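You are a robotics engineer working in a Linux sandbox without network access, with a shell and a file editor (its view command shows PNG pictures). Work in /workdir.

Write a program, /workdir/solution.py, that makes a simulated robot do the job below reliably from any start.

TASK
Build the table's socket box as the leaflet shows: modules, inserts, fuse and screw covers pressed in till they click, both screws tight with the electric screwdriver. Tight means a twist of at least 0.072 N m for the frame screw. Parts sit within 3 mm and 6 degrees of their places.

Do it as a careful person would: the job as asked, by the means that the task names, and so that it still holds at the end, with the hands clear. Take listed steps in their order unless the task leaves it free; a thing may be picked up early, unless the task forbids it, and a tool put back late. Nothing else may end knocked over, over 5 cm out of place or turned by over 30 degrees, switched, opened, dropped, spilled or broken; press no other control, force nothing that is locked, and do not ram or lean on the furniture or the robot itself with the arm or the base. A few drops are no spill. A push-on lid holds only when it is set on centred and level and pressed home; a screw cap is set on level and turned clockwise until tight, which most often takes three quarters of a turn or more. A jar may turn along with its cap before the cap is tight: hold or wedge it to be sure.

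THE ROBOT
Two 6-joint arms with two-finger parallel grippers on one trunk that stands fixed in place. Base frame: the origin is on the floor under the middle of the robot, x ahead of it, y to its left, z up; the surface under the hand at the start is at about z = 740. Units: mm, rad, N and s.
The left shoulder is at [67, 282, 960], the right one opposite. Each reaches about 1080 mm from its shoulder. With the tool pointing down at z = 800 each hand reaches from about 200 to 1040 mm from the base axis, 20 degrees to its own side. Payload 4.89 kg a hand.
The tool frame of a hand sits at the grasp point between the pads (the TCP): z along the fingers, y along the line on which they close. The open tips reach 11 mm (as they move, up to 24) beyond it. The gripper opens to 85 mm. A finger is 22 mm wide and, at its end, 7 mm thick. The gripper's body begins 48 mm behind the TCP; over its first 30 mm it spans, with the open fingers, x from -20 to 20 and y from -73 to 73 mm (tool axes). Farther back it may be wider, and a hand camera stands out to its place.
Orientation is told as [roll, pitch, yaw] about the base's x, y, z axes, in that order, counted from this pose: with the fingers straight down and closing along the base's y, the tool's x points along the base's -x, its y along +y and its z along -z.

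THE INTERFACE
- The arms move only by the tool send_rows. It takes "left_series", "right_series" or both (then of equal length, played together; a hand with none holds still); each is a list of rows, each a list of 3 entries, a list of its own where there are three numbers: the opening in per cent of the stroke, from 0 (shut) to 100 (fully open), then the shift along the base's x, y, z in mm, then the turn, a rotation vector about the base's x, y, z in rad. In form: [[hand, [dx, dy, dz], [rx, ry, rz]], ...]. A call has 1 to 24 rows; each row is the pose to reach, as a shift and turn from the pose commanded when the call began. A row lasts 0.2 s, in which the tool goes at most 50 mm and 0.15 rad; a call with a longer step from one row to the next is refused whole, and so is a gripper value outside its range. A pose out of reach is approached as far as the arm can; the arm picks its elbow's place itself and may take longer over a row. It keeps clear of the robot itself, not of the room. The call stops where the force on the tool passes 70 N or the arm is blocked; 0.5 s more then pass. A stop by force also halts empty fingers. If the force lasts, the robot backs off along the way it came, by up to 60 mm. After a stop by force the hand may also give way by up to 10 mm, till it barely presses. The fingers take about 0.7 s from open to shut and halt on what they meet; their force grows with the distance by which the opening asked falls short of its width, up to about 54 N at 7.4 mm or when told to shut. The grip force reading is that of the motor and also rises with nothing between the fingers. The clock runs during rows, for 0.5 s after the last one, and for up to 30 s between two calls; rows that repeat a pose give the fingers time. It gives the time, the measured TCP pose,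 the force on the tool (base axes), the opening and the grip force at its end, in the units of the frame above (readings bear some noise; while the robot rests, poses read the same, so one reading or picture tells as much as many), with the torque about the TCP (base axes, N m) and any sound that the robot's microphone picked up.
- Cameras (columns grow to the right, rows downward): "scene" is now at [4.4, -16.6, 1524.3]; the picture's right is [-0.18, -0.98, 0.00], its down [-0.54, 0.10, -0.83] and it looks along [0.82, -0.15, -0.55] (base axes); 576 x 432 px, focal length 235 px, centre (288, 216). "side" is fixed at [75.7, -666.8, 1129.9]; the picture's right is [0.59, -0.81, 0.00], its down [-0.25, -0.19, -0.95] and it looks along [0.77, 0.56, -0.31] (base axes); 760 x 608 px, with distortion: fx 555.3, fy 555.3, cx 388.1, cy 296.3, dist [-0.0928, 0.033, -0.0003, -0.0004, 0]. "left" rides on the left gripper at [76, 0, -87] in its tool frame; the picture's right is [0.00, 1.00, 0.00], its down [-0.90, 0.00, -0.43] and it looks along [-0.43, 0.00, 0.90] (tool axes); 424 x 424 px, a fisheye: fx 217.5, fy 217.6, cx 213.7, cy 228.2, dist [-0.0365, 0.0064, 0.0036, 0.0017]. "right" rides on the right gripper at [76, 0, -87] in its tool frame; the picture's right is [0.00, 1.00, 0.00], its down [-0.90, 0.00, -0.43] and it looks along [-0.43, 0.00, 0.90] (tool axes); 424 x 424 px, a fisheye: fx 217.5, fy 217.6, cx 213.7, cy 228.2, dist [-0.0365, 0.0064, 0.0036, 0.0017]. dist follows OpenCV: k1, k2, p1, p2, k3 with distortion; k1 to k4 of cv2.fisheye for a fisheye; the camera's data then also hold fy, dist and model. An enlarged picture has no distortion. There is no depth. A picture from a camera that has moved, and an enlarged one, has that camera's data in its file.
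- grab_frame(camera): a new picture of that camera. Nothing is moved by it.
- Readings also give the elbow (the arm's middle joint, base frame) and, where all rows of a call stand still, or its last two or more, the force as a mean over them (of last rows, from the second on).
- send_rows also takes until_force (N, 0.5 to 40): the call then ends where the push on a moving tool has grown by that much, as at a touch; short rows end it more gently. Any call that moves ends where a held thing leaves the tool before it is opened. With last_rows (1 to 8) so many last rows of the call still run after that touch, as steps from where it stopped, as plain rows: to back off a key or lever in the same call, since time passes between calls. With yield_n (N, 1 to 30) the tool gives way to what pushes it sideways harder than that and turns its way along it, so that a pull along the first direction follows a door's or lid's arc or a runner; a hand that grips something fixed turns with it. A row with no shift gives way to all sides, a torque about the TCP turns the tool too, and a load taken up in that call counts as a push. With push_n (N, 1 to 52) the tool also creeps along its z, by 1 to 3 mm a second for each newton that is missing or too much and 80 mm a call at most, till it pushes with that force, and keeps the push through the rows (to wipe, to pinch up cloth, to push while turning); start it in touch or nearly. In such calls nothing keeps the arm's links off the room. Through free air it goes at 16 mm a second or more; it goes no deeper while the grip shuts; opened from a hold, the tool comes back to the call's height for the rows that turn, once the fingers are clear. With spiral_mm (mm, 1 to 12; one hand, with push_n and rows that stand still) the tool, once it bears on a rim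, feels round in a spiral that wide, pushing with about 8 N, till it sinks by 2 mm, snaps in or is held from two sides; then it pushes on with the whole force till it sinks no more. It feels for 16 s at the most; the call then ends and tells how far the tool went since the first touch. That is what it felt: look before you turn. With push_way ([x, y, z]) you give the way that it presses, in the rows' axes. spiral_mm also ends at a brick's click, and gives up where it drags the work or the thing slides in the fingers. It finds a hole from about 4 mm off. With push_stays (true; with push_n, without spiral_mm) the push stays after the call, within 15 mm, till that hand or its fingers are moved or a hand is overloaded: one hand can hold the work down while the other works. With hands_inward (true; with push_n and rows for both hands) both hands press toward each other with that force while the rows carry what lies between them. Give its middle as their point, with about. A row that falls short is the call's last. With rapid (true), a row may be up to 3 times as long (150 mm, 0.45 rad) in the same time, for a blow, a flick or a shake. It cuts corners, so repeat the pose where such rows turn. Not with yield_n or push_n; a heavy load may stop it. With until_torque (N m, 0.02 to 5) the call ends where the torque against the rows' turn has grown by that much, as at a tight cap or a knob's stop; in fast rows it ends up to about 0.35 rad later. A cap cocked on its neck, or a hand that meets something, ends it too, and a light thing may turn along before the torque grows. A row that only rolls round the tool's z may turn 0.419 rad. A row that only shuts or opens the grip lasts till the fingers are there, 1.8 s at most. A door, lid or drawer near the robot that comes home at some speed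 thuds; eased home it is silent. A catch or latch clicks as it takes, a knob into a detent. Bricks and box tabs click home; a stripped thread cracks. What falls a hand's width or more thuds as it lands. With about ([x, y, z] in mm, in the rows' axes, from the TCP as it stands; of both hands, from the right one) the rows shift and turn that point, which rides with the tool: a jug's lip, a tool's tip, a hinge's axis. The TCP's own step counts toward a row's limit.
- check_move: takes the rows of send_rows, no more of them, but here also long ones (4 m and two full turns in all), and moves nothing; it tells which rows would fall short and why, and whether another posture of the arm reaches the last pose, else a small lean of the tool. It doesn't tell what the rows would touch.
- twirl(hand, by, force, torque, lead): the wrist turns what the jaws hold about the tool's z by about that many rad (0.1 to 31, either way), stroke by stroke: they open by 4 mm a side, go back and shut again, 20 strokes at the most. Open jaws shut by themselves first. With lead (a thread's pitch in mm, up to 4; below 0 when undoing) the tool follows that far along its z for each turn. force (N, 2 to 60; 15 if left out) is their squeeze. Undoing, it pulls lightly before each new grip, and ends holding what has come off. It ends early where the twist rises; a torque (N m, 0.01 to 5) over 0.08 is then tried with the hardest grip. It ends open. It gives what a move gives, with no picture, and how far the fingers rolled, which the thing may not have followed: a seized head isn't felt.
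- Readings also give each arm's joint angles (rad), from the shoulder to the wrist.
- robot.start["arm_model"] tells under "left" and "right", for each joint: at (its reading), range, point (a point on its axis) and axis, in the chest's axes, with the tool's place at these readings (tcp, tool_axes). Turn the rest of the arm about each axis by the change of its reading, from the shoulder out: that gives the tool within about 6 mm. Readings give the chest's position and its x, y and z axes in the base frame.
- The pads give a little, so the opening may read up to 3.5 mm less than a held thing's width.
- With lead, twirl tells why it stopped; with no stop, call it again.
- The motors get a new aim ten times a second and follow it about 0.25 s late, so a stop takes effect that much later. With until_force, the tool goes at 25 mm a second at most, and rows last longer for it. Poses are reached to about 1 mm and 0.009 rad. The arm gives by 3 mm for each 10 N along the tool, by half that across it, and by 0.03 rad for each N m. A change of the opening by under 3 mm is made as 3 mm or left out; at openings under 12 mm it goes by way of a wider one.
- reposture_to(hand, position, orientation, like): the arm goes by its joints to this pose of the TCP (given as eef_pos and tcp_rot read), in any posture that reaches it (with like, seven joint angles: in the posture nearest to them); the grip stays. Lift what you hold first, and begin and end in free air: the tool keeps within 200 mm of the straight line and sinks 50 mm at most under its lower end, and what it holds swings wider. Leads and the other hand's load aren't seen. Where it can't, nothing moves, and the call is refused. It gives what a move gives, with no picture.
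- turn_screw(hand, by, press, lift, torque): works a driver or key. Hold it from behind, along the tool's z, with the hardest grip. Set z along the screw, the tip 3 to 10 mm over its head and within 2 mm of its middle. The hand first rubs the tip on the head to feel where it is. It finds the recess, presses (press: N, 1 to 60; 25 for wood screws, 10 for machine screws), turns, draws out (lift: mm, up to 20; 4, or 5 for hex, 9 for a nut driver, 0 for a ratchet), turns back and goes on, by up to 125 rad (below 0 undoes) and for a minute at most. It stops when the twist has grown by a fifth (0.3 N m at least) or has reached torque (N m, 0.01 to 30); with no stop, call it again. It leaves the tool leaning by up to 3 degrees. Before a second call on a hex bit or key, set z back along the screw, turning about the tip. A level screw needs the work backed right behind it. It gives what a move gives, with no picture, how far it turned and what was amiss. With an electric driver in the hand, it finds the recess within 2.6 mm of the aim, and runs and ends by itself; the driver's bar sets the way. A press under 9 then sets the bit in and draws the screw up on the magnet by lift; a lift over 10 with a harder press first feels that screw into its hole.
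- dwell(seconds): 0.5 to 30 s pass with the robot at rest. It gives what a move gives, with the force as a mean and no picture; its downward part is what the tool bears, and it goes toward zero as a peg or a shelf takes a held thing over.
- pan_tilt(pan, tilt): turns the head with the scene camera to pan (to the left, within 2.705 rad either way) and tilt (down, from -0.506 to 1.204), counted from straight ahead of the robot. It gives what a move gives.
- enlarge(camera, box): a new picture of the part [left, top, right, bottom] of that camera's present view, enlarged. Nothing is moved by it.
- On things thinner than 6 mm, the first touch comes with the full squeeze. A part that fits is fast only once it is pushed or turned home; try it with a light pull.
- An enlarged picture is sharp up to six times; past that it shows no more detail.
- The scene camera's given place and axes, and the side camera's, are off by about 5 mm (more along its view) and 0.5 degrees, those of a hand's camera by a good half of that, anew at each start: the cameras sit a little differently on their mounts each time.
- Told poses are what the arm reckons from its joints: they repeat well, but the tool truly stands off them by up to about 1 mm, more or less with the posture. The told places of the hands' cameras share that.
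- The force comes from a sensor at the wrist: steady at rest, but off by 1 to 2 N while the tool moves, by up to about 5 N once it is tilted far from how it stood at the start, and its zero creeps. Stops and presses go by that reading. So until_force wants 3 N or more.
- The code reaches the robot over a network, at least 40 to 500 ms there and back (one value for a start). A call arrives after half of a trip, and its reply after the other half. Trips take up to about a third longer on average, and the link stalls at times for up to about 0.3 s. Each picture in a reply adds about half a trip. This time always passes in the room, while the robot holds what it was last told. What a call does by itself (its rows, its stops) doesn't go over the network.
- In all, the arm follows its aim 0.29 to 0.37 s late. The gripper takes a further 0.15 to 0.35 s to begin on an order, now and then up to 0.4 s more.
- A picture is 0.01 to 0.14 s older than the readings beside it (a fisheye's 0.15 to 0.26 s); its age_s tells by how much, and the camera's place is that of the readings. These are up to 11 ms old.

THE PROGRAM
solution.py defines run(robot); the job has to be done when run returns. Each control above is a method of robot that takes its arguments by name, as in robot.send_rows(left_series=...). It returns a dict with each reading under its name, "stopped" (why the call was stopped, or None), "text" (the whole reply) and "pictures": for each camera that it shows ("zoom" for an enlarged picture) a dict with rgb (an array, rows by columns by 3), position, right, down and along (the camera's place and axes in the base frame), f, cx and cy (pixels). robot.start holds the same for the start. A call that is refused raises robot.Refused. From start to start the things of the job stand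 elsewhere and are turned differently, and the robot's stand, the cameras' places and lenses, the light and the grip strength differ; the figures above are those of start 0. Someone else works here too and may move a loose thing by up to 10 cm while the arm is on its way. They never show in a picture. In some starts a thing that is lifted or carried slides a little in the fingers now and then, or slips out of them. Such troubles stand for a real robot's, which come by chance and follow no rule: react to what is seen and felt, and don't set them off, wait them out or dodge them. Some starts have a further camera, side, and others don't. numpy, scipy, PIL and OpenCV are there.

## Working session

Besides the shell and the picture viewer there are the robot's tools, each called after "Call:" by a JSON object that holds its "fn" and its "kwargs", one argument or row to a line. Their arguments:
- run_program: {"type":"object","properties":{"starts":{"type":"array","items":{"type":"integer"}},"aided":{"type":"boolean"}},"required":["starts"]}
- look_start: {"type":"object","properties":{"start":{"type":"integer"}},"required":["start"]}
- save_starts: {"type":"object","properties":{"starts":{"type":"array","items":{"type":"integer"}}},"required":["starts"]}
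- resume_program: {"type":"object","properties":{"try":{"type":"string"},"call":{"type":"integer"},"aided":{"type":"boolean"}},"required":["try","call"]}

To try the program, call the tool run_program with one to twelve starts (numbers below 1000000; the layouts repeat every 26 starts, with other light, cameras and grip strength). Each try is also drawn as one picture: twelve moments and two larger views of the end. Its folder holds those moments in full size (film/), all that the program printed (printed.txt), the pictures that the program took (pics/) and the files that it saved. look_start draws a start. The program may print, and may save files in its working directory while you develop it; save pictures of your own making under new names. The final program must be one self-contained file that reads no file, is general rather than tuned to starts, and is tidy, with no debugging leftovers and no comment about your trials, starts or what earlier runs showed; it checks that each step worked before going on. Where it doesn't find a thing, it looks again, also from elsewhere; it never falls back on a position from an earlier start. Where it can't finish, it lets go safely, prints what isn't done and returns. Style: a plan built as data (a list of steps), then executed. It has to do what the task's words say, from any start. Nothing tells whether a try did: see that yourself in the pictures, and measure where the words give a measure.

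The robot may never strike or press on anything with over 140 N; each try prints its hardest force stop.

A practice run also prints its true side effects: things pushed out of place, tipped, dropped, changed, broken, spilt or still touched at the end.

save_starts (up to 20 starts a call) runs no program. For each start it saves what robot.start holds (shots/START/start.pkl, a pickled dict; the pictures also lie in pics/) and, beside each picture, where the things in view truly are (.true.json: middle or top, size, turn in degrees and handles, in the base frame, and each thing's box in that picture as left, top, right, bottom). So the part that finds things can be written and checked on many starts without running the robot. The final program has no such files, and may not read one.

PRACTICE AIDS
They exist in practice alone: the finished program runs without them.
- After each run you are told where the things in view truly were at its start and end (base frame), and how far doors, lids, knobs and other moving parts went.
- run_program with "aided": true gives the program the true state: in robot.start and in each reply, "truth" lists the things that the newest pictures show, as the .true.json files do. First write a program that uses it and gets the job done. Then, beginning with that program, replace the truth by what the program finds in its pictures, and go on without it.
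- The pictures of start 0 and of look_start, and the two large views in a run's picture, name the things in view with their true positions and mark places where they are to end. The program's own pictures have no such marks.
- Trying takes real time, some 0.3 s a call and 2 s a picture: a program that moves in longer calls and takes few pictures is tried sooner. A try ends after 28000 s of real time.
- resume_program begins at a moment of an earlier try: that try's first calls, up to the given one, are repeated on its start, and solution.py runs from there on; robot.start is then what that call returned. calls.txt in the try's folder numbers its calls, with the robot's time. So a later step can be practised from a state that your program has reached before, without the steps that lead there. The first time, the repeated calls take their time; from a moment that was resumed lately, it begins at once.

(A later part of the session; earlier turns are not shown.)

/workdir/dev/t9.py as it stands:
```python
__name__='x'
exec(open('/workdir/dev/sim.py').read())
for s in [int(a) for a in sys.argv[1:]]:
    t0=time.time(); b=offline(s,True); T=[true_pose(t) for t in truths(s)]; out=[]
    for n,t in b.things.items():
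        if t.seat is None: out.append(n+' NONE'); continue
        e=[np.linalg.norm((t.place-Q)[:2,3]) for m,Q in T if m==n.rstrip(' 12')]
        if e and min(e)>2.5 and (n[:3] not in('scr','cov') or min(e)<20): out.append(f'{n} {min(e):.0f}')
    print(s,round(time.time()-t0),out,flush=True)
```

```bash
cd /workdir; cat src/40_vision.py
```

```text
# ----------------------------------------------------------------------------
# Vision: laying shapes over pictures
# ----------------------------------------------------------------------------

def sample(image, pixels):
    """The image's values at these pixels, which have the form (rows, columns, 2)."""
    return cv2.remap(image, np.float32(pixels), None, cv2.INTER_LINEAR, borderMode=cv2.BORDER_REPLICATE)


# Each colour's range of log brightness, and how far its tint (the logs of red and of blue over green) may lie from
# its track, which leads from glare to deep shade. All in a light that gives the table its usual green and the brightness 1.
TABLE_GREEN = np.array([0.86, 1.0, 0.87])
COLOURS = {
    "table": (-0.9, 0.4, 0.07, [(-0.15, -0.14)]),
    "aluminium": (-0.8, 2.0, 0.08, [(-0.03, 0.0)]),
    "white": (-0.15, 2.0, 0.08, [(-0.01, -0.03)]),
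    "grey": (-0.9, 0.15, 0.08, [(-0.03, 0.01)]),
    "black": (-4.0, 0.0, 0.13, [(0.0, 0.01)]),
    "hole": (-5.0, -0.45, 0.5, [(0.0, -0.1)]),
    "steel": (-3.0, 2.0, 0.14, [(-0.08, -0.07)]),
    "beige": (-0.6, 0.7, 0.1, [(0.08, -0.22)]),
    "wood": (-1.1, 0.5, 0.14, [(0.2, -0.42)]),
    "teal": (-1.5, 0.5, 0.15, [(-0.47, 0.0), (-1.7, 0.0)]),
    "green": (-1.9, 0.4, 0.15, [(-0.38, -0.3), (-0.9, -0.66), (-1.6, -1.0)]),
    "blue": (-1.8, 0.5, 0.17, [(-0.2, 0.33), (-0.5, 0.58), (-1.4, 0.85)]),
    "purple": (-1.9, 0.4, 0.17, [(0.11, 0.25), (0.35, 0.68), (0.8, 1.28)]),
    "yellow": (-1.4, 0.6, 0.17, [(0.07, -0.58), (0.17, -2.0)]),
    "orange": (-1.6, 0.6, 0.2, [(0.35, -0.42), (0.57, -0.6), (0.72, -1.5)]),
    "red": (-1.7, 0.6, 0.2, [(0.55, -0.04), (1.8, -0.18)]),
    "label": (-2.0, 1.0, 0.4, [(0.07, -0.77), (0.26, -2.8)]),
}


def off_track(tints, track):
    """How far each tint lies from the line through the track's points."""
    track = np.float32(track)
    least = np.linalg.norm(tints - track[0], axis=-1)
    for start, way in zip(track, np.diff(track, axis=0)):
        share = np.clip((tints - start) @ way / (way @ way), 0, 1)
        least = np.minimum(least, np.linalg.norm(tints - start - share[..., None] * way, axis=-1))
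    return least


def table_colour(rgb, expected):
    """The colour of the table in this picture: that of the pixels with about the expected tint."""
    pixels = cv2.blur(rgb, (3, 3))[::4, ::4].reshape(-1, 3) + 3.0
    tint = np.log(pixels / expected)
    alike = np.linalg.norm(tint - tint.mean(1, keepdims=True), axis=1) < 0.06
    return np.median(pixels[alike], 0) if alike.mean() > 0.1 else expected


def colour_map(picture, name):
    """How well each pixel has this colour, from 0 to 1."""
    if name.startswith("not "):
        return 1 - colour_map(picture, name[4:])
    cache = picture.cache
    if name == "edge" and name not in cache:
        smooth = cv2.GaussianBlur(np.float32(picture.rgb), (0, 0), 1.8)
        span = np.linalg.norm(cv2.morphologyEx(smooth, cv2.MORPH_GRADIENT, np.ones((9, 9))), axis=2)
        cache[name] = np.clip(span / (smooth.mean(2) + 40) / 0.15 - 0.45, 0, 1)
    if "tint" not in cache:
        even = (cv2.GaussianBlur(np.float32(picture.rgb), (0, 0), 0.8) + 3) * np.float32(
            TABLE_GREEN / table_colour(picture.rgb, picture.table))
        cache["tint"], cache["light"] = np.log(even[..., ::2] / even[..., 1:2]), np.log(even.mean(2))
    if name not in cache:
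        (darkest, lightest, tolerance, track), light = COLOURS[name], cache["light"]
        match = np.clip(2 - 1.5 * off_track(cache["tint"], track) / tolerance, 0, 1)
        match *= np.clip(0.5 + 5 * np.minimum(light - darkest, lightest - light), 0, 1)
        if name == "steel":             # it mirrors the table, and shows by its glints and shades
            patchy = np.abs(light - cv2.medianBlur(light, 5)) + np.abs(light - cv2.blur(light, (11, 11)))
            match *= np.clip(cv2.blur(patchy, (3, 3)) / 0.06 - 0.5, 0, 1)
        cache[name] = np.float16(match)
    return cache[name]


def hand_boxes(opening):
    """The gripper as boxes in the tool frame, for what it hides."""
    half, tip, boxes = opening / 2, tip_length(opening), Boxes.between((-38, -42, -130), (32, 42, -62))
    boxes += Boxes.between((-20, -30, -70), (20, 30, -48))
    for sign in (-1, 1):
        boxes += Boxes.between((-11, sign * (half + 0.3), tip - 38), (11, sign * (half + 7.5), tip - 1))
        boxes += Boxes.between((-8, sign * (half + 7), tip - 38), (8, sign * (half + 13.5), tip - 4))
        boxes += Boxes.between((-19, sign * (half - 1), tip - 56), (19, sign * (half + 30), tip - 38))
        boxes += Boxes.between((-19, sign * (half * 0.4 + 2), -70), (19, sign * (half + 40), tip - 56))
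    return boxes


class View:
    """A picture together with what stands in the way in it."""

    def __init__(self, picture, others=Boxes()):
        self.picture = picture
        self.blockers = (others + hand_boxes(picture.opening).moved(picture.tool)).grown(0.5)

    def _shown(self, shape, place, local, normals):
        """Which of these surface points of the placed shape are in sight."""
        points, eye = apply(place, local), self.picture.eye
        shown = self.picture.inside(self.picture.project(points))
        blockers = self.blockers.near(np.vstack([points[shown], eye]), 0)
        shown[shown] = ~(shape.boxes.grown(-0.2).hide((local + 0.4 * normals)[shown], point_of(inverse(place), eye))
                         | blockers.hide(points[shown], eye))
        return shown

    def outline(self, shape, place):
        """The shape's visible edges: their points, their normals in the picture, their weights."""
        centres, ways, first, second, radius, clear = np.split(shape.edges, (3, 6, 9, 12, 13), 1)
        sight = unit(point_of(inverse(place), self.picture.eye) - centres)
        a, b = (first * sight).sum(1, keepdims=True), (second * sight).sum(1, keepdims=True)
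        crease = (a > 0) & (b > 0)
        normals = unit(np.where(crease, first + second, first * abs(b) + second * abs(a)))
        weights = np.where(crease, clear * (np.minimum(a, b) > 0.12), 1.0 * ((a > 0) | (b > 0)))[:, 0]
        keep = (weights > 0.05) & (np.abs((ways * sight).sum(1)) < 0.95)
        local = centres + radius * normals
        keep[keep] = self._shown(shape, place, local[keep], (normals * (1 + radius))[keep])
        points = apply(place, local[keep])
        along = unit(self.picture.project(points + ways[keep] @ place[:3, :3].T) - self.picture.project(points))
        return points, along[:, ::-1] * (1, -1), weights[keep]

    def spots(self, shape, place):
        """The shape's visible spots of colour."""
        local, normals = shape.spots[:, :3], shape.spots[:, 3:]
        keep = (unit(point_of(inverse(place), self.picture.eye) - local) * normals).sum(1) > 0.3
        keep[keep] = self._shown(shape, place, local[keep], normals[keep])
        return apply(place, local[keep]), shape.colours[keep]

    def tells(self, shape, place):
        """For each of the shape's visible tells, how well it has its colour."""
        eye = point_of(inverse(place), self.picture.eye)
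        return [look_up(colour_map(self.picture, colour)[None], 0, self.picture.project(point_of(place, point)))
                for point, normal, colour in shape.tells
                if unit(eye - point) @ normal > 0.25 and self._shown(shape, place, point[None], normal[None])[0]]

    def edge_offsets(self, pixels, across, reach):
        """How far along `across` the nearest good edge lies from each pixel, and how clear it is."""
        if "smooth" not in self.picture.cache:
            self.picture.cache["smooth"] = cv2.GaussianBlur(np.float32(self.picture.rgb), (0, 0), 0.7)
        offsets = np.arange(-math.ceil(reach) - 2, math.ceil(reach) + 2.1, 0.5)
        lines = pixels[:, None] + offsets[:, None] * across[:, None]
        along = (across[:, ::-1] * (1, -1))[:, None]
        profile = sum(sample(self.picture.cache["smooth"], lines + k * along) for k in (-2, 0, 2)) / 3
        slope = np.linalg.norm(profile[:, 4:] - profile[:, :-4], axis=2)
        contrast = slope / (profile[:, 2:-2].mean(2) + 40)
        offsets = offsets[2:-2]
        peak = np.zeros(slope.shape, bool)
        peak[:, 1:-1] = (slope[:, 1:-1] >= slope[:, :-2]) & (slope[:, 1:-1] > slope[:, 2:])
        clarity = peak * contrast ** 2 / (contrast ** 2 + 0.09 ** 2)
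        best = (clarity * contrast ** 0.3 * np.exp(-(offsets / reach) ** 2))[:, 1:-1].argmax(1) + 1
        rows = np.arange(len(pixels))
        before, top, after = (slope[rows, best + k] for k in (-1, 0, 1))
        fraction = np.clip(0.5 * (after - before) / np.maximum(2 * top - before - after, 1e-6), -1, 1)
        return offsets[best] + 0.5 * fraction, clarity[rows, best]


def firmness(axis, slide, spin, lift, lean):
    """Weights for a thing that lies against a plane: it may slide and spin in it, but hardly leave it."""
    normal = np.outer(axis, axis)
    weights = np.zeros((6, 6))
    weights[:3, :3] = normal / lift ** 2 + (np.eye(3) - normal) / slide ** 2
    weights[3:, 3:] = normal / spin ** 2 + (np.eye(3) - normal) / lean ** 2
    return weights


def fit(sights, guess, prior, reaches=(6, 4, 3, 2, 2), expected=None):
    """Moves a shape from the guess till its edges lie on those of the pictures.

    sights: pairs of a view and the shape that it shows. Gives the pose and the share of the
    edges that were found.
    """
    place, support, pivot = guess, 0.0, None
    expected = guess if expected is None else expected
    for reach in reaches:
        outlines = [(view, *view.outline(shape, place)) for view, shape in sights]
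        outlines = [outline for outline in outlines if len(outline[1]) > 5]
        if not outlines:
            return guess, 0.0
        if pivot is None:
            pivot = point_of(inverse(place), np.vstack([outline[1] for outline in outlines]).mean(0))
        middle, rows = point_of(place, pivot), []
        for view, points, across, weights in outlines:
            picture = view.picture
            pixels = picture.project(points)
            offsets, clarity = view.edge_offsets(pixels, across, reach)
            slopes = np.stack([((picture.project(points + 0.01 * e) - pixels) * across).sum(1) / 0.01
                               for e in (X, Y, Z)], 1)
            noise = math.hypot(0.4, 0.05 * picture.scale(middle))
            rows.append(np.column_stack([slopes, np.cross(points - middle, slopes), offsets]) / noise)
            rows[-1] = np.column_stack([rows[-1], weights, clarity])
        rows = np.vstack(rows)
        jacobian, offsets, weights, clarity = rows[:, :6], rows[:, 6], rows[:, 7], rows[:, 8]
        astray = np.concatenate([point_of(expected, pivot) - middle,
                                 turn_vector(expected[:3, :3] @ place[:3, :3].T)])
        twist = np.zeros(6)
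        for width in (2.0 * reach, 1.2 * reach, 0.7 * reach, 0.7 * reach):
            trust = weights * clarity / (1 + ((offsets - jacobian @ twist) / width) ** 2) ** 2
            weighted = jacobian.T * trust * min(1, 60 / weights.sum())
            twist = np.linalg.solve(weighted @ jacobian + prior, weighted @ offsets + prior @ astray)
        place = twisted(place, twist, middle)
        support = np.average(clarity / (1 + ((offsets - jacobian @ twist) / 3) ** 4), weights=weights)
    return place, support


def edge_maps(picture, spread):
    """For eight directions, how clear an edge runs within `spread` pixels of each pixel."""
    if ("edges", spread) not in picture.cache:
        smooth = cv2.GaussianBlur(np.float32(picture.rgb), (0, 0), 0.8)
        slopes = np.stack([cv2.Sobel(smooth, -1, *order) / 4 for order in ((1, 0), (0, 1))], -1)
        energy = (slopes ** 2).sum(-1)
        main = np.take_along_axis(slopes, energy.argmax(2)[..., None, None], 2)[:, :, 0]
        contrast = energy.sum(2) / (smooth.mean(2) + 40) ** 2
        angle, maps = np.arctan2(main[..., 1], main[..., 0]), []
        for k in range(8):
            clarity = contrast / (contrast + 0.14 ** 2) * np.cos(angle - np.float32(k * math.pi / 8)) ** 6
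            clarity = cv2.dilate(clarity, np.ones((spread // 2 * 2 + 1,) * 2))
            maps.append(cv2.GaussianBlur(clarity, (0, 0), 0.3 + 0.35 * spread))
        picture.cache["edges", spread] = np.float16(maps)
    return picture.cache["edges", spread]


def look_up(maps, layers, pixels):
    columns, rows = np.moveaxis(np.rint(pixels).astype(int), -1, 0)
    return maps[layers, rows.clip(0, maps.shape[1] - 1), columns.clip(0, maps.shape[2] - 1)].astype(np.float32)


def search(sights, places, shifts, step):
    """Tries every one of the places with every shift, and gives the pose that matches best."""
    best, most = places[0], -1.0
    for place in places:
        edges, colours = [np.zeros((len(shifts), 0))], [np.zeros((len(shifts), 0))]
        for view, shape in sights:
            picture = view.picture
            points, across, weights = view.outline(shape, place)
            if len(points) > 5:
                few = np.flatnonzero(weights > 0.5)[::len(points) // 150 + 1]
                layers = np.rint(np.arctan2(across[few, 1], across[few, 0]) * 8 / math.pi).astype(int) % 8
                spread = min((1, 2, 4, 8), key=lambda n: abs(n - step * picture.scale(points.mean(0))))
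                pixels = picture.project(points[few] + shifts[:, None])
                edges.append(look_up(edge_maps(picture, spread), layers, pixels))
            points, names = view.spots(shape, place)
            for name in set(names):
                pixels = picture.project(points[names == name][::len(points) // 80 + 1] + shifts[:, None])
                colours.append(look_up(colour_map(picture, name)[None], 0, pixels))
        scores = sum(found.sum(1) / (found.shape[1] + 2) for found in map(np.hstack, (edges, colours)))
        if scores.max() > most:
            best, most = shifted(place, shifts[scores.argmax()]), scores.max()
    return best


def grid(axes, reach, step):
    """Shifts along these axes, up to `reach` either way."""
    steps = np.linspace(-reach, reach, 2 * math.ceil(reach / step) + 1)
    return np.array(list(itertools.product(steps, repeat=len(axes)))) @ np.array(axes)


def colour_share(sights, place, only=None):
    """The share of the shape's visible spots (or of those of one colour) that look as they should."""
    found = [np.zeros(0)]
    for view, shape in sights:
        points, names = view.spots(shape, place)
        for name in set(names) & {only} if only else set(names):
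            pixels = view.picture.project(points[names == name])
            found.append(look_up(colour_map(view.picture, name)[None], 0, pixels))
    found = np.concatenate(found)
    return found.sum() / (len(found) + 0.5)


def locate(shape, guess, views, reach, swing, axis=Z, lift=1.0, lean=0.005):
    """Finds a shape that may be `reach` mm and `swing` rad from the guess, square to the axis.

    Gives its pose, and a score from 0 to 1 for how well the pictures bear it out.
    """
    sights = [(view, shape) for view in views]
    points = np.vstack([view.outline(shape, guess)[0] for view in views] + [np.zeros((0, 3))])
    if len(points) < 10:
        return guess, 0.0
    middle = points.mean(0)
    size = np.linalg.norm(np.cross(points - middle, axis), axis=1).mean() * 1.3
    finest = 1.5 / max(view.picture.scale(middle) for view in views)
    first = unit(np.cross(axis, guess[:3, np.abs(axis @ guess[:3, :3]).argmin()]))
    place, step = guess, max(reach / 8, finest, size * swing / 40)
    while True:
        angles = grid([[1]], min(swing, math.pi), 1.5 * step / size)
        places = [twisted(place, np.concatenate([np.zeros(3), angle * axis]), middle) for angle in angles]
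        place = search(sights, places, grid([first, np.cross(axis, first)], reach, step), step)
        if step < 2.5 * finest:
            break
        reach, swing, step = 1.5 * step, min(swing, 2 * step / size), max(step / 3, finest)
    place, support = fit(sights, place, firmness(axis, 3.0, 3.0 / size, min(lift, shape.size / 80), min(lean, 0.6 / shape.size)))
    glare = 0.4 if finest < 0.5 else 0.0        # from close by, glare may wash out a thing's colour
    return place, math.sqrt(support * max(colour_share(sights, place), glare))


def recognise(kind, shape, guesses, views, reach, before, trust=0.0):
    """Tells which way round a thing lies, near one of the guesses; the first counts `trust` more.

    Gives its pose, its score, and how sure that way is: by its lead over the next best, and by its tells.
    Of ways that look the same, the one that is nearest to its pose `before` is taken.
    """
    def apart(a, b):
        return min(gap(twin, b)[1] for twin in a @ alike)

    laden = len(shape.edges) > len(kind.shape.edges)
    ways, alike = [], kind.alike()[:1 if laden else None]
    for guess in guesses:
        found, _ = locate(shape, guess, views, reach, kind.swing(guess))
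        for quarter in range(4):
            place = twisted(found, quarter * math.pi / 2 * np.eye(6)[5], point_of(found, shape.middle))
            if all(apart(place, other) > 0.3 for *_, other in ways):
                place, _ = locate(shape, place, views, 2, 0.02)
                fits = [(view, *locate(shape, place, [view], 1.5, 0.01)) for view in views]
                score = np.mean([score for _, _, score in fits if score] or 0)
                tells = [match - 0.5 for view, seen, _ in fits for match in view.tells(kind.shape, seen)]
                weight = 20 * score + 7 * sum(tells) / (len(tells) + 2) - 0.2 * apart(place, before)
                ways.append((weight + trust * (guess is guesses[0]), score, 10 * np.mean(tells or 1), place))
    ways.sort(key=lambda way: -way[0])
    if DEBUG: print([(round(w, 1), round(s, 2), round(math.degrees(apart(p, DEBUG[0])))) for w, s, _, p in ways[:4]])
    weight, score, telling, place = ways[0]
    twins = place @ alike[:None if kind.symmetry else 1]
    return min(twins, key=lambda twin: gap(twin, before)[1]), score, min(weight - (ways + [(0,)])[1][0], telling)


def locate_held(shape, guess, views):
    """Finds a shape between the fingers, where it may have slid or swung; gives its pose and support.

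    The pictures tell little along their line of sight, so slides across it, down and out of the hand are tried first.
    """
    def merit(found):
        move = np.linalg.norm((found[0] - guess)[:3, 3] * (1, 1, 0.6))
        return found[1] + 0.3 * colour_share(sights, found[0]) - 0.015 * move - 0.5 * gap(found[0], guess)[1]

    sights, picture = [(view, shape) for view in views], views[-1].picture
    closing, sight, slack = picture.tool[:3, 1], picture.place[:3, 2], max(1, gap(picture.tool, guess)[0] / 40)
    snug = firmness(closing, 0.1, 0.001, 0.1, 0.001) / slack ** 2
    fits = [fit(sights, guess, snug)]
    if fits[0][1] < 0.78 or gap(fits[0][0], guess)[0] > 1:
        for way, least, most in ((unit(np.cross(closing, sight)), -7, 7), (-Z, 1, 12), (picture.tool[:3, 2], 1, 12)):
            fits.append(fit(sights, search(sights, [guess], np.arange(least, most, 0.3)[:, None] * way, 0.3), snug))
    if max(support for _, support in fits) < 0.7:
        swung, _ = locate(shape, guess, views, 9, min(0.35, 25 / shape.size), closing, 0.1, 0.001)
        fits.append(fit(sights, shifted(swung, (guess - swung)[:3, 3] @ sight * sight * (shape.size < 40)), snug))
    return max(fits, key=merit)


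def locate_in(pictures, others, shape, guess, swing):
    """Locates a shape in those of the pictures that show most of it."""
    views = [View(picture, others) for picture in pictures]
    shown = np.array([len(view.outline(shape, guess)[0]) for view in views])
    order = [k for k in np.argsort(-shown)[:2 if shape.size < 150 else 6] if shown[k] > 0.3 * shown.max()]
    return locate(shape, guess, [views[k] for k in order], min(4 + shape.size / 9, 16), swing)


class TopView:
    """The table as seen from above, put together from several pictures."""
    CELL = 2.0
    ORIGIN, CELLS = np.array([480.0, -760.0]), (380, 760)

    def __init__(self, pictures, known):
        self.pictures, self.known = pictures, known
        self.clear = [self._clear(picture) for picture in pictures]
        table, self.coverage = self.colour("table", TABLE)
        self.bare = table > 0.5
        _, patches = cv2.connectedComponents(cv2.morphologyEx(np.uint8(self.bare), cv2.MORPH_OPEN, np.ones((11, 11))))
        largest = np.bincount(patches.ravel(), patches.ravel() > 0).argmax()
        self.on_table = cv2.fillConvexPoly(np.zeros(self.CELLS, np.uint8),
                                           cv2.convexHull(cv2.findNonZero(np.uint8(patches == largest))), 1)

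    def inland(self, points):
        """How far these points lie from the table's edge."""
        depth = cv2.distanceTransform(np.pad(self.on_table[1:-1, 1:-1], 1), cv2.DIST_L2, 3) * self.CELL
        return look_up(depth[None], 0, ((points[..., :2] - self.ORIGIN) / self.CELL)[..., ::-1])

    def _clear(self, picture):
        """The pixels that show neither the hand nor a thing that is known already."""
        clear = np.ones(picture.rgb.shape[:2], np.float32)
        for corners in (self.known.grown(2) + hand_boxes(picture.opening).moved(picture.tool)).corners():
            if ((corners - picture.eye) @ picture.place[:3, 2]).min() > 5:
                cv2.fillConvexPoly(clear, cv2.convexHull(np.int32(picture.project(corners))), 0)
        return clear

    def colour(self, name, level):
        """For each cell, how well it has this colour, and how many pictures show it."""
        to_base = np.array([[0, self.CELL, self.ORIGIN[0]], [self.CELL, 0, self.ORIGIN[1]], [0, 0, level]])
        total = np.zeros(self.CELLS + (2,), np.float32)
        for picture, clear in zip(self.pictures, self.clear):
            lens = np.array([[picture.f, 0, picture.centre[0]], [0, picture.f, picture.centre[1]], Z])
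            warp = lens @ picture.place[:3, :3].T @ (to_base - np.outer(picture.eye, Z))
            layers = cv2.GaussianBlur(np.dstack([colour_map(picture, name) * clear, clear]), (0, 0),
                                      0.4 * self.CELL * picture.f / (picture.eye[2] - level))
            ahead = warp[2, 0] * np.arange(self.CELLS[1]) + warp[2, 1] * np.arange(self.CELLS[0])[:, None]
            total += (ahead + warp[2, 2] > 0)[..., None] * cv2.warpPerspective(
                layers, warp, self.CELLS[::-1], flags=cv2.INTER_LINEAR | cv2.WARP_INVERSE_MAP)
        return total[..., 0] / np.maximum(total[..., 1], 0.5), total[..., 1]

    def candidates(self, kind, shape, rest, count):
        """The poses at which the table shows a patch of the shape's main colour and its form, and how well."""
        points, normals, height = shape.spots[:, :3], shape.spots[:, 3:], kind.height(rest)
        shown = (normals @ rest[2] > 0.3) & ~shape.boxes.grown(-0.2).hide(points + 0.4 * normals, 1e5 * rest[2])
        name = Counter(shape.colours[shown]).most_common(1)[0][0]
        spots = points[shown & (shape.colours == name)] @ rest.T
        colour, _ = self.colour(name, TABLE + height + spots[:, 2].mean())
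        size, moat = np.linalg.norm(spots[:, :2], axis=1).max(), 2 + 2 * shape.spacing + 0.3 * height
        half = math.ceil((size + moat + 8) / self.CELL)
        best, headings = np.zeros(self.CELLS, np.float32), np.zeros(self.CELLS)
        for angle in np.arange(0, math.tau, min(8 / size, 0.5)):
            inner = np.zeros((2 * half + 1,) * 2, np.float32)
            np.add.at(inner, tuple(np.int32(np.rint((spots @ turn(angle * Z).T)[:, :2] / self.CELL) + half).T), 1)
            away = cv2.distanceTransform(np.uint8(inner == 0), cv2.DIST_L2, 3) * self.CELL
            outer = (away > moat) & (away < moat + 8)
            match = cv2.filter2D(colour, -1, inner / inner.sum() - 0.7 * outer / outer.sum(),
                                 borderType=cv2.BORDER_CONSTANT)
            headings[match > best] = angle
            best = np.maximum(best, match)
        if height < 6:      # what is so low has bare table all round it
            ring = cv2.circle(np.zeros((17, 17), np.float32), (8, 8), 8, 1)
            best *= cv2.filter2D(np.float32(self.bare), -1, ring / ring.sum())
        best *= cv2.erode(self.on_table, np.ones((5, 25)), borderValue=0) | (size > 100)
        for _ in range(count):
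            cell = np.unravel_index(best.argmax(), best.shape)
            if best[cell] < 0.15:
                return
            spot = [*(self.ORIGIN + self.CELL * np.array(cell)), TABLE + height]
            yield pose(spot, turn(headings[cell] * Z) @ rest), best[cell]
            cv2.circle(best, (int(cell[1]), int(cell[0])), int(min(size, 30) / self.CELL + 4), 0, -1)

    def find(self, kind, shape, rests):
        """The best match for this shape in the pictures: its pose and its score."""
        best, most = (None, 0.0), 0.0
        for found, match in self.candidates(kind, shape, kind.rests[0], 3):
            for guess in kind.laid(found, rests) if match > most else ():
                place, score = locate_in(self.pictures, self.known, shape, guess, kind.swing(guess))
                if score * match > most and score > kind.seen:
                    best, most = (place, score), score * match
        return best


def calibrate(arm):
    """Finds where the hand's camera truly sits, by the open fingers in its picture."""
    picture = arm.photo(point_of(arm.tool, (0, 0, 0)), 62)
    mount = picture.place = inverse(picture.tool) @ picture.place
    view = View(picture)
    view.blockers = Boxes()
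    sights = [(view, finger_shape())]
    fingers = search(sights, [pose()], grid([X, Y, Z], 10, 0.9), 0.9)
    fingers, support = fit(sights, fingers, firmness(Z, 3, 0.004, 3, 0.004), expected=pose())
    if support > 0.8:
        arm.camera_fix = inverse(arm.mount) @ inverse(fingers) @ mount
    return support > 0.8
```

```bash
cd /workdir; (timeout 550 python3 dev/t9.py 14 15 16 17 18 19 > /tmp/a1.txt 2>&1 &  timeout 550 python3 dev/t9.py 20 21 22 23 24 25 > /tmp/a2.txt 2>&1; wait); cat /tmp/a1.txt /tmp/a2.txt | cut -c1-200; sed -n 1,290p src/35_parts.py
```

```text
14 33 ['fuse 3', 'screw 1 3']
15 32 []
16 31 []
17 30 []
Traceback (most recent call last):
  File "/workdir/dev/t9.py", line 4, in <module>
    t0=time.time(); b=offline(s,True); T=[true_pose(t) for t in truths(s)]; out=[]
                      ~~~~~~~^^^^^^^^
  File "<string>", line 5, in offline
  File "<string>", line 42, in survey_of
  File "<string>", line 6, in load
FileNotFoundError: [Errno 2] No such file or directory: '/workdir/runs/013_start18/data.pkl'
Traceback (most recent call last):
  File "/workdir/dev/t9.py", line 4, in <module>
    t0=time.time(); b=offline(s,True); T=[true_pose(t) for t in truths(s)]; out=[]
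                      ~~~~~~~^^^^^^^^
  File "<string>", line 5, in offline
  File "<string>", line 42, in survey_of
  File "<string>", line 6, in load
FileNotFoundError: [Errno 2] No such file or directory: '/workdir/runs/013_start20/data.pkl'


# ----------------------------------------------------------------------------
# The parts. Each stands in its own frame as it does in the finished box:
# x to the right as seen from the FRONT label, z up, the origin in its middle
# ----------------------------------------------------------------------------

BAYS = 49.0 * (np.arange(6) - 2.5)
SCREW_X, POCKET_X, FUSE_X, SLOT_X = 155.0, 10.5, 11.0, 173.5
RECESS = 2.8        # how deep the driver's bit goes into a screw's head
CATCH = 3.55        # a loose insert stands higher than this over its own pocket, and lower over another
DECALS = {"blue": (3.7, 4.4), "yellow": (3.7, 4.4), "purple": (2.2, 3.0), "green": (2.7, 2.7)}     # a point on each outline
LEFT_INSERTS = {"grey carrier": "blue insert", "beige carrier": "purple insert"}


def housing_shape():
    end = np.array([(179, -28), (179, -10.5), (173.5, -10.5), (173.5, -15.5), (164.5, -15.5),
                    (164.5, 15.5), (173.5, 15.5), (173.5, 10.5), (179, 10.5), (179, 28)])
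    outline = np.vstack([end, -end])
    shape = Shape(2.0).solid((-179, -28, -20), (179, 28, -12))
    for a, b, normal in shape.sides(outline, 20):
        shape.edge(a, b, Z, normal, inset=0.3)
    shape.walls(rectangle(179, 28), -20, 20, None).face(outline, 20, "aluminium")
    for x in BAYS:
        shape.mark(rectangle(23, 23, x), 20, "aluminium", hole=True)
    for x in BAYS[1:] - 24.5:
        shape.solid((x - 1.5, -28, -20), (x + 1.5, 28, 20))
    for sign in (-1, 1):
        shape.mark(circle(2.7, sign * SCREW_X), 20, hole=True)
        shape.solid((-179, sign * 23, -20), (179, sign * 28, 20))
        shape.solid((sign * 145.5, -28, -20), (sign * 179, 28, 20))
    for x in (-139, -145, -133, -87, -81, -75):
        shape.tell((x, -28, 2.5), -Y, "label").tell((-x, 28, 2.5), Y, "not label")
    return shape


def frame_shape():
    shape = Shape(2.0).prism(rectangle(179, 28), -5.5, 5.5, "black", 0.6)
    window = rectangle(146.5, 23.4)
    shape.mark(window, 5.5, hole=True).rim(window, -5.5, -1, -1)
    for sign in (-1, 1):
        shape.mark(circle(3.25, sign * SCREW_X), 5.5, hole=True)
        shape.solid((-179, sign * 23.4, -5.5), (179, sign * 28, 5.5))
        shape.solid((sign * 146.5, -28, -5.5), (sign * 179, 28, 5.5))
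        for x in np.linspace(-140, 140, 40):
            shape.spot((x, sign * 25.6, 5.5), Z, "black")
    return shape


def module_shape(colour):
    shape, top, foot = Shape(2.0), rectangle(22.5, 22.5), rectangle(22.2, 22.2)
    shape.rim(top, 22, rounding=0.3).face(top, 22, colour).walls(top, -6.5, 22, colour, 0.3)
    shape.rim(foot, -22, -1, 1, 1.8).face(foot, -22, colour, -1).walls(foot, -22, -6.5, colour, 1.8)
    return shape.solid((-22.2, -22.2, -22), (22.2, 22.2, 6)).solid((-22.5, -22.5, -6.5), (22.5, 22.5, 22))


def switch_shape():
    shape = module_shape("black").mark(rectangle(7, 13, -10.3), 25, "red")
    for x, y in rectangle(4, 9, -10.3):
        shape.tell((x, y, 25), Z, "red").tell((-x, y, 22), Z, "not red")
    return shape.mark(circle(6.5, FUSE_X), 22, hole=True).solid((-17.3, -13, 22), (-3.3, 13, 25))


def mains_shape():
    shape = module_shape("white").mark(circle(19.5), 22, "white", hole=True)
    shape.boxes = Boxes.between((-22.2, -22.2, -22), (22.2, 22.2, 6.5))
    for angle in np.arange(4) * math.pi / 2:
        shape.solid((19.5, -22.5, -6.5), (22.5, 22.5, 22), turn(angle * Z))
        shape.solid((19.5, -8, 6.5), (23.5, 8, 22), turn((angle + math.pi / 4) * Z))
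        shape.tell(9.5 * heading(angle) + 6.5 * Z, Z, "white" if angle % math.pi else "hole")
    for x, y in circle(19.5)[1::3]:
        shape.tell((x, y, 22), Z, "edge")
    return shape


def charger_shape():
    shape = module_shape("teal")
    for y in (-7.7, 7.7):
        shape.mark(rectangle(8, 3, 0, y), 22, "not teal").tell((y, 0, 22), Z, "teal")
        for x in (-4, 0, 4):
            shape.tell((x, y, 22), Z, "not teal")
    return shape


def carrier_shape(colour):
    shape = module_shape(colour)
    for x in (-POCKET_X, POCKET_X):
        shape.mark(rectangle(7.95, 8.95, x), 22, "hole", hole=True)
        for point in ((x, 8.95, 22), (x, -8.95, 22), (1.757 * x, 4, 22), (1.757 * x, -4, 22)):
            shape.tell(point, Z, "edge")
    return shape


def tee_shape(colour):
    half = np.array([(-8.5, -15), (-0.5, -15), (-0.5, -10), (8.5, -10)])
    shape = Shape(1.2).prism(np.vstack([half, half[::-1] * (1, -1)]), -13, 13, colour, 1.0)
    return shape.solid((-8.5, -15, -13), (-0.5, 15, 13)).solid((-0.5, -10, -13), (8.5, 10, 13))


def inlet_shape():
    shape = tee_shape("black")
    for z in (2.4, 3.4, 4.4):
        shape.tell((8.5, 0, z), X, "edge").tell((8.5, 0, -z), X, "not edge")
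    return shape


def insert_shape(colour):
    shape = Shape(1.2).block(7.5, 8.5, -13, 13, colour, 1.3).blank(rectangle(6, 7), 13)
    for (x, y), corner in zip(rectangle(*DECALS[colour]), rectangle(5.5, 6.3)):
        shape.tell((x, y, 13), Z, "edge").tell((x, y, -13), -Z, "not edge").spot((*corner, 13), Z, colour)
    return shape


def fuse_shape():
    shape = Shape(1.2).turned([(2.7, -12), (4.7, -12), (6, -10.2), (6, 13), (5, 14), (0, 14)], "orange")
    shape.turned([(0, -14), (1.7, -14), (2.7, -13), (2.7, -12)], "steel")
    for x, y in rectangle(0.8, 0.8):
        shape.tell((x, y, 14), Z, "orange").tell((x, y, -14), -Z, "not orange")
    return shape


def screw_shape():
    profile = [(0, -10), (1.6, -10), (2.4, -9), (2.4, 5.8), (4.5, 5.8), (4.5, 8.5), (3.5, 9.5), (0, 9.5)]
    return Shape(0.8).turned(profile, "steel")


def cover_shape():
    return Shape(0.8).turned([(0, -5), (8, -5), (8, 3.5), (4.8, 4.9), (0, 5.5)], "white")


def finger_shape():
    """The two pads of the open gripper, in the tool frame."""
    shape, tip = Shape(1.0), tip_length(STROKE)
    for sign in (-1, 1):
        inner, strip, outer = (sign * (STROKE / 2 + y) for y in (0.44, 2.03, 7.1))
        root = tip - 37.03
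        shape.edge((-PAD_HALF, inner, root), (-PAD_HALF, inner, tip - 7), -X, -sign * Y)
        for y in (strip, outer):
            shape.edge((PAD_HALF, y, root), (PAD_HALF, y, tip - 7), X, X)
        shape.edge((PAD_HALF, strip, root), (PAD_HALF, outer, root), X, X, inset=0.5)
        shape.edge((PAD_HALF, inner, tip), (PAD_HALF, outer, tip), X, Z, 4.03, crease=0, inset=0.8)
    return shape


def leaflet_shape():
    """The lower part of the leaning leaflet; x runs along its foot."""
    back = turn(-0.44 * X)
    sheet = Shape(8.0).edge((-210, 0, 0), (210, 0, 0), -Y, -Y)
    for x in (-210, 210):
        sheet.edge((x, 0, 0), (x, 0, 100), -Y, -Y)
    for x, z in itertools.product(np.linspace(-200, 200, 25), (6, 20, 35)):
        sheet.spot((x, 0, z), -Y, "white")
    shape = Shape(8.0).add(sheet, pose(axes=back)).solid((-212, 0, 0), (212, 60, 297), back)
    return shape.solid((-212, 50, 0), (212, 200, 20))


def block_shape():
    shape = Shape(3.0).block(57, 17.5, -7.5, 7.5, "wood")
    for x, radius in ((-41.3, 2.7), (0, 2.7), (41.3, 6.3)):
        shape.mark(circle(radius, x), 7.5, hole=True)
    return shape


def stand_shape():
    return Shape(3.0).block(52.5, 35, -35, 35, "wood", 0.3).mark(circle(5.3), 35, hole=True)


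BIT = 112.5      # how far the tip of the driver's bit lies under its body


def driver_shape():
    """The electric screwdriver, from the tip of its bit; the red end of its bar points along -y."""
    shape = Shape(2.0).block(20.9, 20.9, BIT, BIT + 108, "orange", 5.7)
    shape.turned([(3, BIT - 25), (6.3, BIT - 25), (14.4, BIT - 16.5), (14.4, BIT)], "black")
    shape.turned([(3, 7.5), (3, BIT - 25)], "steel").solid((-0.5, -0.5, 0), (0.5, 0.5, 7.5))
    return shape.add(Shape(1.5).block(4, 10, BIT - 13.7, BIT - 5.3, "red", 0.6), pose([0, -21, 0]))


@dataclass
class Hold:
    """Two faces to grip: how far apart, where (a box between them), and how much of them (mm2)."""
    closing: np.ndarray
    width: float
    low: tuple
    high: tuple
    area: float
    cost: float = 0.0


UPRIGHT, ON_ITS_BACK, ON_ITS_SIDE = np.eye(3), turn(math.pi / 2 * Y), turn(math.pi / 2 * X)
END_FOR_END, SCREW_REST = turn(math.pi * X), turn(math.radians(81) * Y)
ANY_SIDE = (UPRIGHT, ON_ITS_BACK, ON_ITS_SIDE, END_FOR_END, ON_ITS_BACK.T, ON_ITS_SIDE.T)


@dataclass(eq=False)
class Kind:
    """One kind of part."""
    shape: Shape
    symmetry: int = 1           # how many turns about its z leave it the same; 0 if it is round
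    holds: tuple = ()
    rests: tuple = (UPRIGHT,)   # the ways in which it may lie: first the usual one, then the steadiest
    sink: float = 0.0           # how far it goes down from the rim of its place till it is home
    guided: float = 0.0         # how far of that the fingers must take it
    tops: tuple = ()            # the points at which it is pressed home
    pressing: float = 0.0       # the opening of the fingers that press it
    clicks: bool = True
    seen: float = 0.5           # the least score of a picture that shows it

    def height(self, axes):
        """How high its origin is above the table when it rests with these axes."""
        edges = self.shape.edges
        rounded = edges[:, :3] @ axes[2] - edges[:, 12] * np.linalg.norm(np.cross(edges[:, 3:6], axes[2]), axis=1)
        return -min(rounded.min(), (self.shape.boxes.corners() @ axes[2]).min())

    def rested(self, place):
        """The pose nearest to this one in which it lies still on the table."""
        ups = np.vstack([rest[2] @ self.alike()[:, :3, :3] for rest in self.rests]) @ place[:3, :3].T
        up = ups[ups[:, 2].argmax()]
        axes = turn(unit(np.cross(up, Z)) * math.acos(min(up[2], 1))) @ place[:3, :3]
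        return pose([*place[:2, 3], TABLE + self.height(axes)], axes)

    def laid(self, place, rests):
        """Poses in which it lies on the table at this spot, in these ways; the first is nearest to the one given."""
        place, middle = self.rested(place), point_of(place, self.shape.middle)
        others = [self.rested(pose(middle - rest @ self.shape.middle, rest)) for rest in rests
                  if (self.alike()[:, :3, :3] @ rest[2] @ place[2, :3]).max() < 0.98]
        return [place, *others]

    def swing(self, place):
        """By how much its heading may have been mistaken."""
        if self.symmetry == 0 and abs(place[2, 2]) > 0.9:
            return 0.0
        return math.pi if self.shape.size < 150 else 16 / self.shape.size

    def alike(self):
        """The turns that leave it the same."""
        count = self.symmetry or 24
        return pose(axes=turn(np.arange(count)[:, None] * math.tau / count * Z))


def module(shape, symmetry=2, top=22.0, pressing=0.0):
    holds = (Hold(Y, 45, (-22, 0, -6), (22, 0, 22), 280), Hold(X, 45, (0, -22, -6), (0, 22, 22), 280),
             Hold(Y, 44, (-20, 0, -20), (20, 0, 6), 280, 0.2), Hold(X, 44, (0, -20, -20), (0, 20, 6), 280, 0.2))
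    return Kind(shape, symmetry, holds, ANY_SIDE[:8 - 2 * symmetry], sink=32, guided=16, tops=(top * Z,), pressing=pressing)


def tee(shape):
    holds = (Hold(X, 17, (0, -9, -12), (0, 9, 12), 170), Hold(Y, 30, (-8, 0, -12), (-1, 0, 12), 80, 0.1),
             Hold(Y, 20, (1, 0, -12), (8, 0, 12), 80, 0.2), Hold(Z, 26, (-8, -9, 0), (8, 9, 0), 170, 0.1))
    rests = (UPRIGHT, ON_ITS_BACK.T, ON_ITS_BACK, ON_ITS_SIDE, ON_ITS_SIDE @ turn(-0.507 * Z))
    if shape.tells:     # without them, it is the same either way up
        rests += tuple(rest @ END_FOR_END for rest in (UPRIGHT, *rests[3:]))
    return Kind(shape, 1, holds, rests, sink=26, guided=10, tops=(13 * Z,), clicks=False)


def insert(colour):
    holds = (Hold(Y, 17, (-7, 0, -12), (7, 0, 12), 130), Hold(X, 15, (0, -8, -12), (0, 8, 12), 140),
             Hold(Z, 26, (-7, -8, 0), (7, 8, 0), 150))
    return Kind(insert_shape(colour), 2, holds, (ON_ITS_BACK, UPRIGHT, ON_ITS_SIDE, END_FOR_END), sink=23, guided=9, tops=(13 * Z,))


KINDS = {
    "leaflet": Kind(leaflet_shape()),
    "stand": Kind(stand_shape(), 2),
    "block": Kind(block_shape()),
    "driver": Kind(driver_shape(), 1, (Hold(X, 42, (0, -15, BIT + 62), (0, 15, BIT + 102), 600),), sink=65.5, guided=65.5),
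    "housing": Kind(housing_shape(), 1,
                    (Hold(Y, 56, (-11, 0, -18), (11, 0, 20), 550), Hold(X, 3, (0, -12, -5), (0, 12, 20), 300, 0.5))),
    "frame": Kind(frame_shape(), 2, (Hold(Y, 56, (44, 0, -5), (66, 0, 5), 200),
                                     *(Hold(Y, 4.6, (44, y, -5), (66, y, 5), 200) for y in (-25.7, 25.7))),
                  sink=12, guided=12, tops=((-168, 0, 5.5), (168, 0, 5.5)), clicks=False),
    "switch": module(switch_shape(), 1, pressing=32),
    "mains": module(mains_shape(), top=6.5),
    "charger": module(charger_shape()),
    "grey carrier": module(carrier_shape("grey")),
    "beige carrier": module(carrier_shape("beige")),
    "inlet": tee(inlet_shape()),
    "grommet": tee(tee_shape("red")),
    "fuse": Kind(fuse_shape(), 0, (Hold(Y, 12, (0, 0, -10), (0, 0, 13), 11),), (ON_ITS_BACK, END_FOR_END),
                 sink=22, guided=8, tops=(14 * Z,)),
    "cover": Kind(cover_shape(), 0, (Hold(Y, 16, (-1, 0, -4), (1, 0, 3), 18),), (UPRIGHT, ON_ITS_BACK, END_FOR_END),
                  sink=3.7, guided=3.7, tops=(5.5 * Z,)),
    "screw": Kind(screw_shape(), 0, (Hold(Y, 9, (-1.5, 0, 5.5), (1.5, 0, 8.5), 16),), (SCREW_REST, END_FOR_END),
                  sink=11.6, guided=4, seen=0.4),
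    **{f"{colour} insert": insert(colour) for colour in DECALS},
}
```

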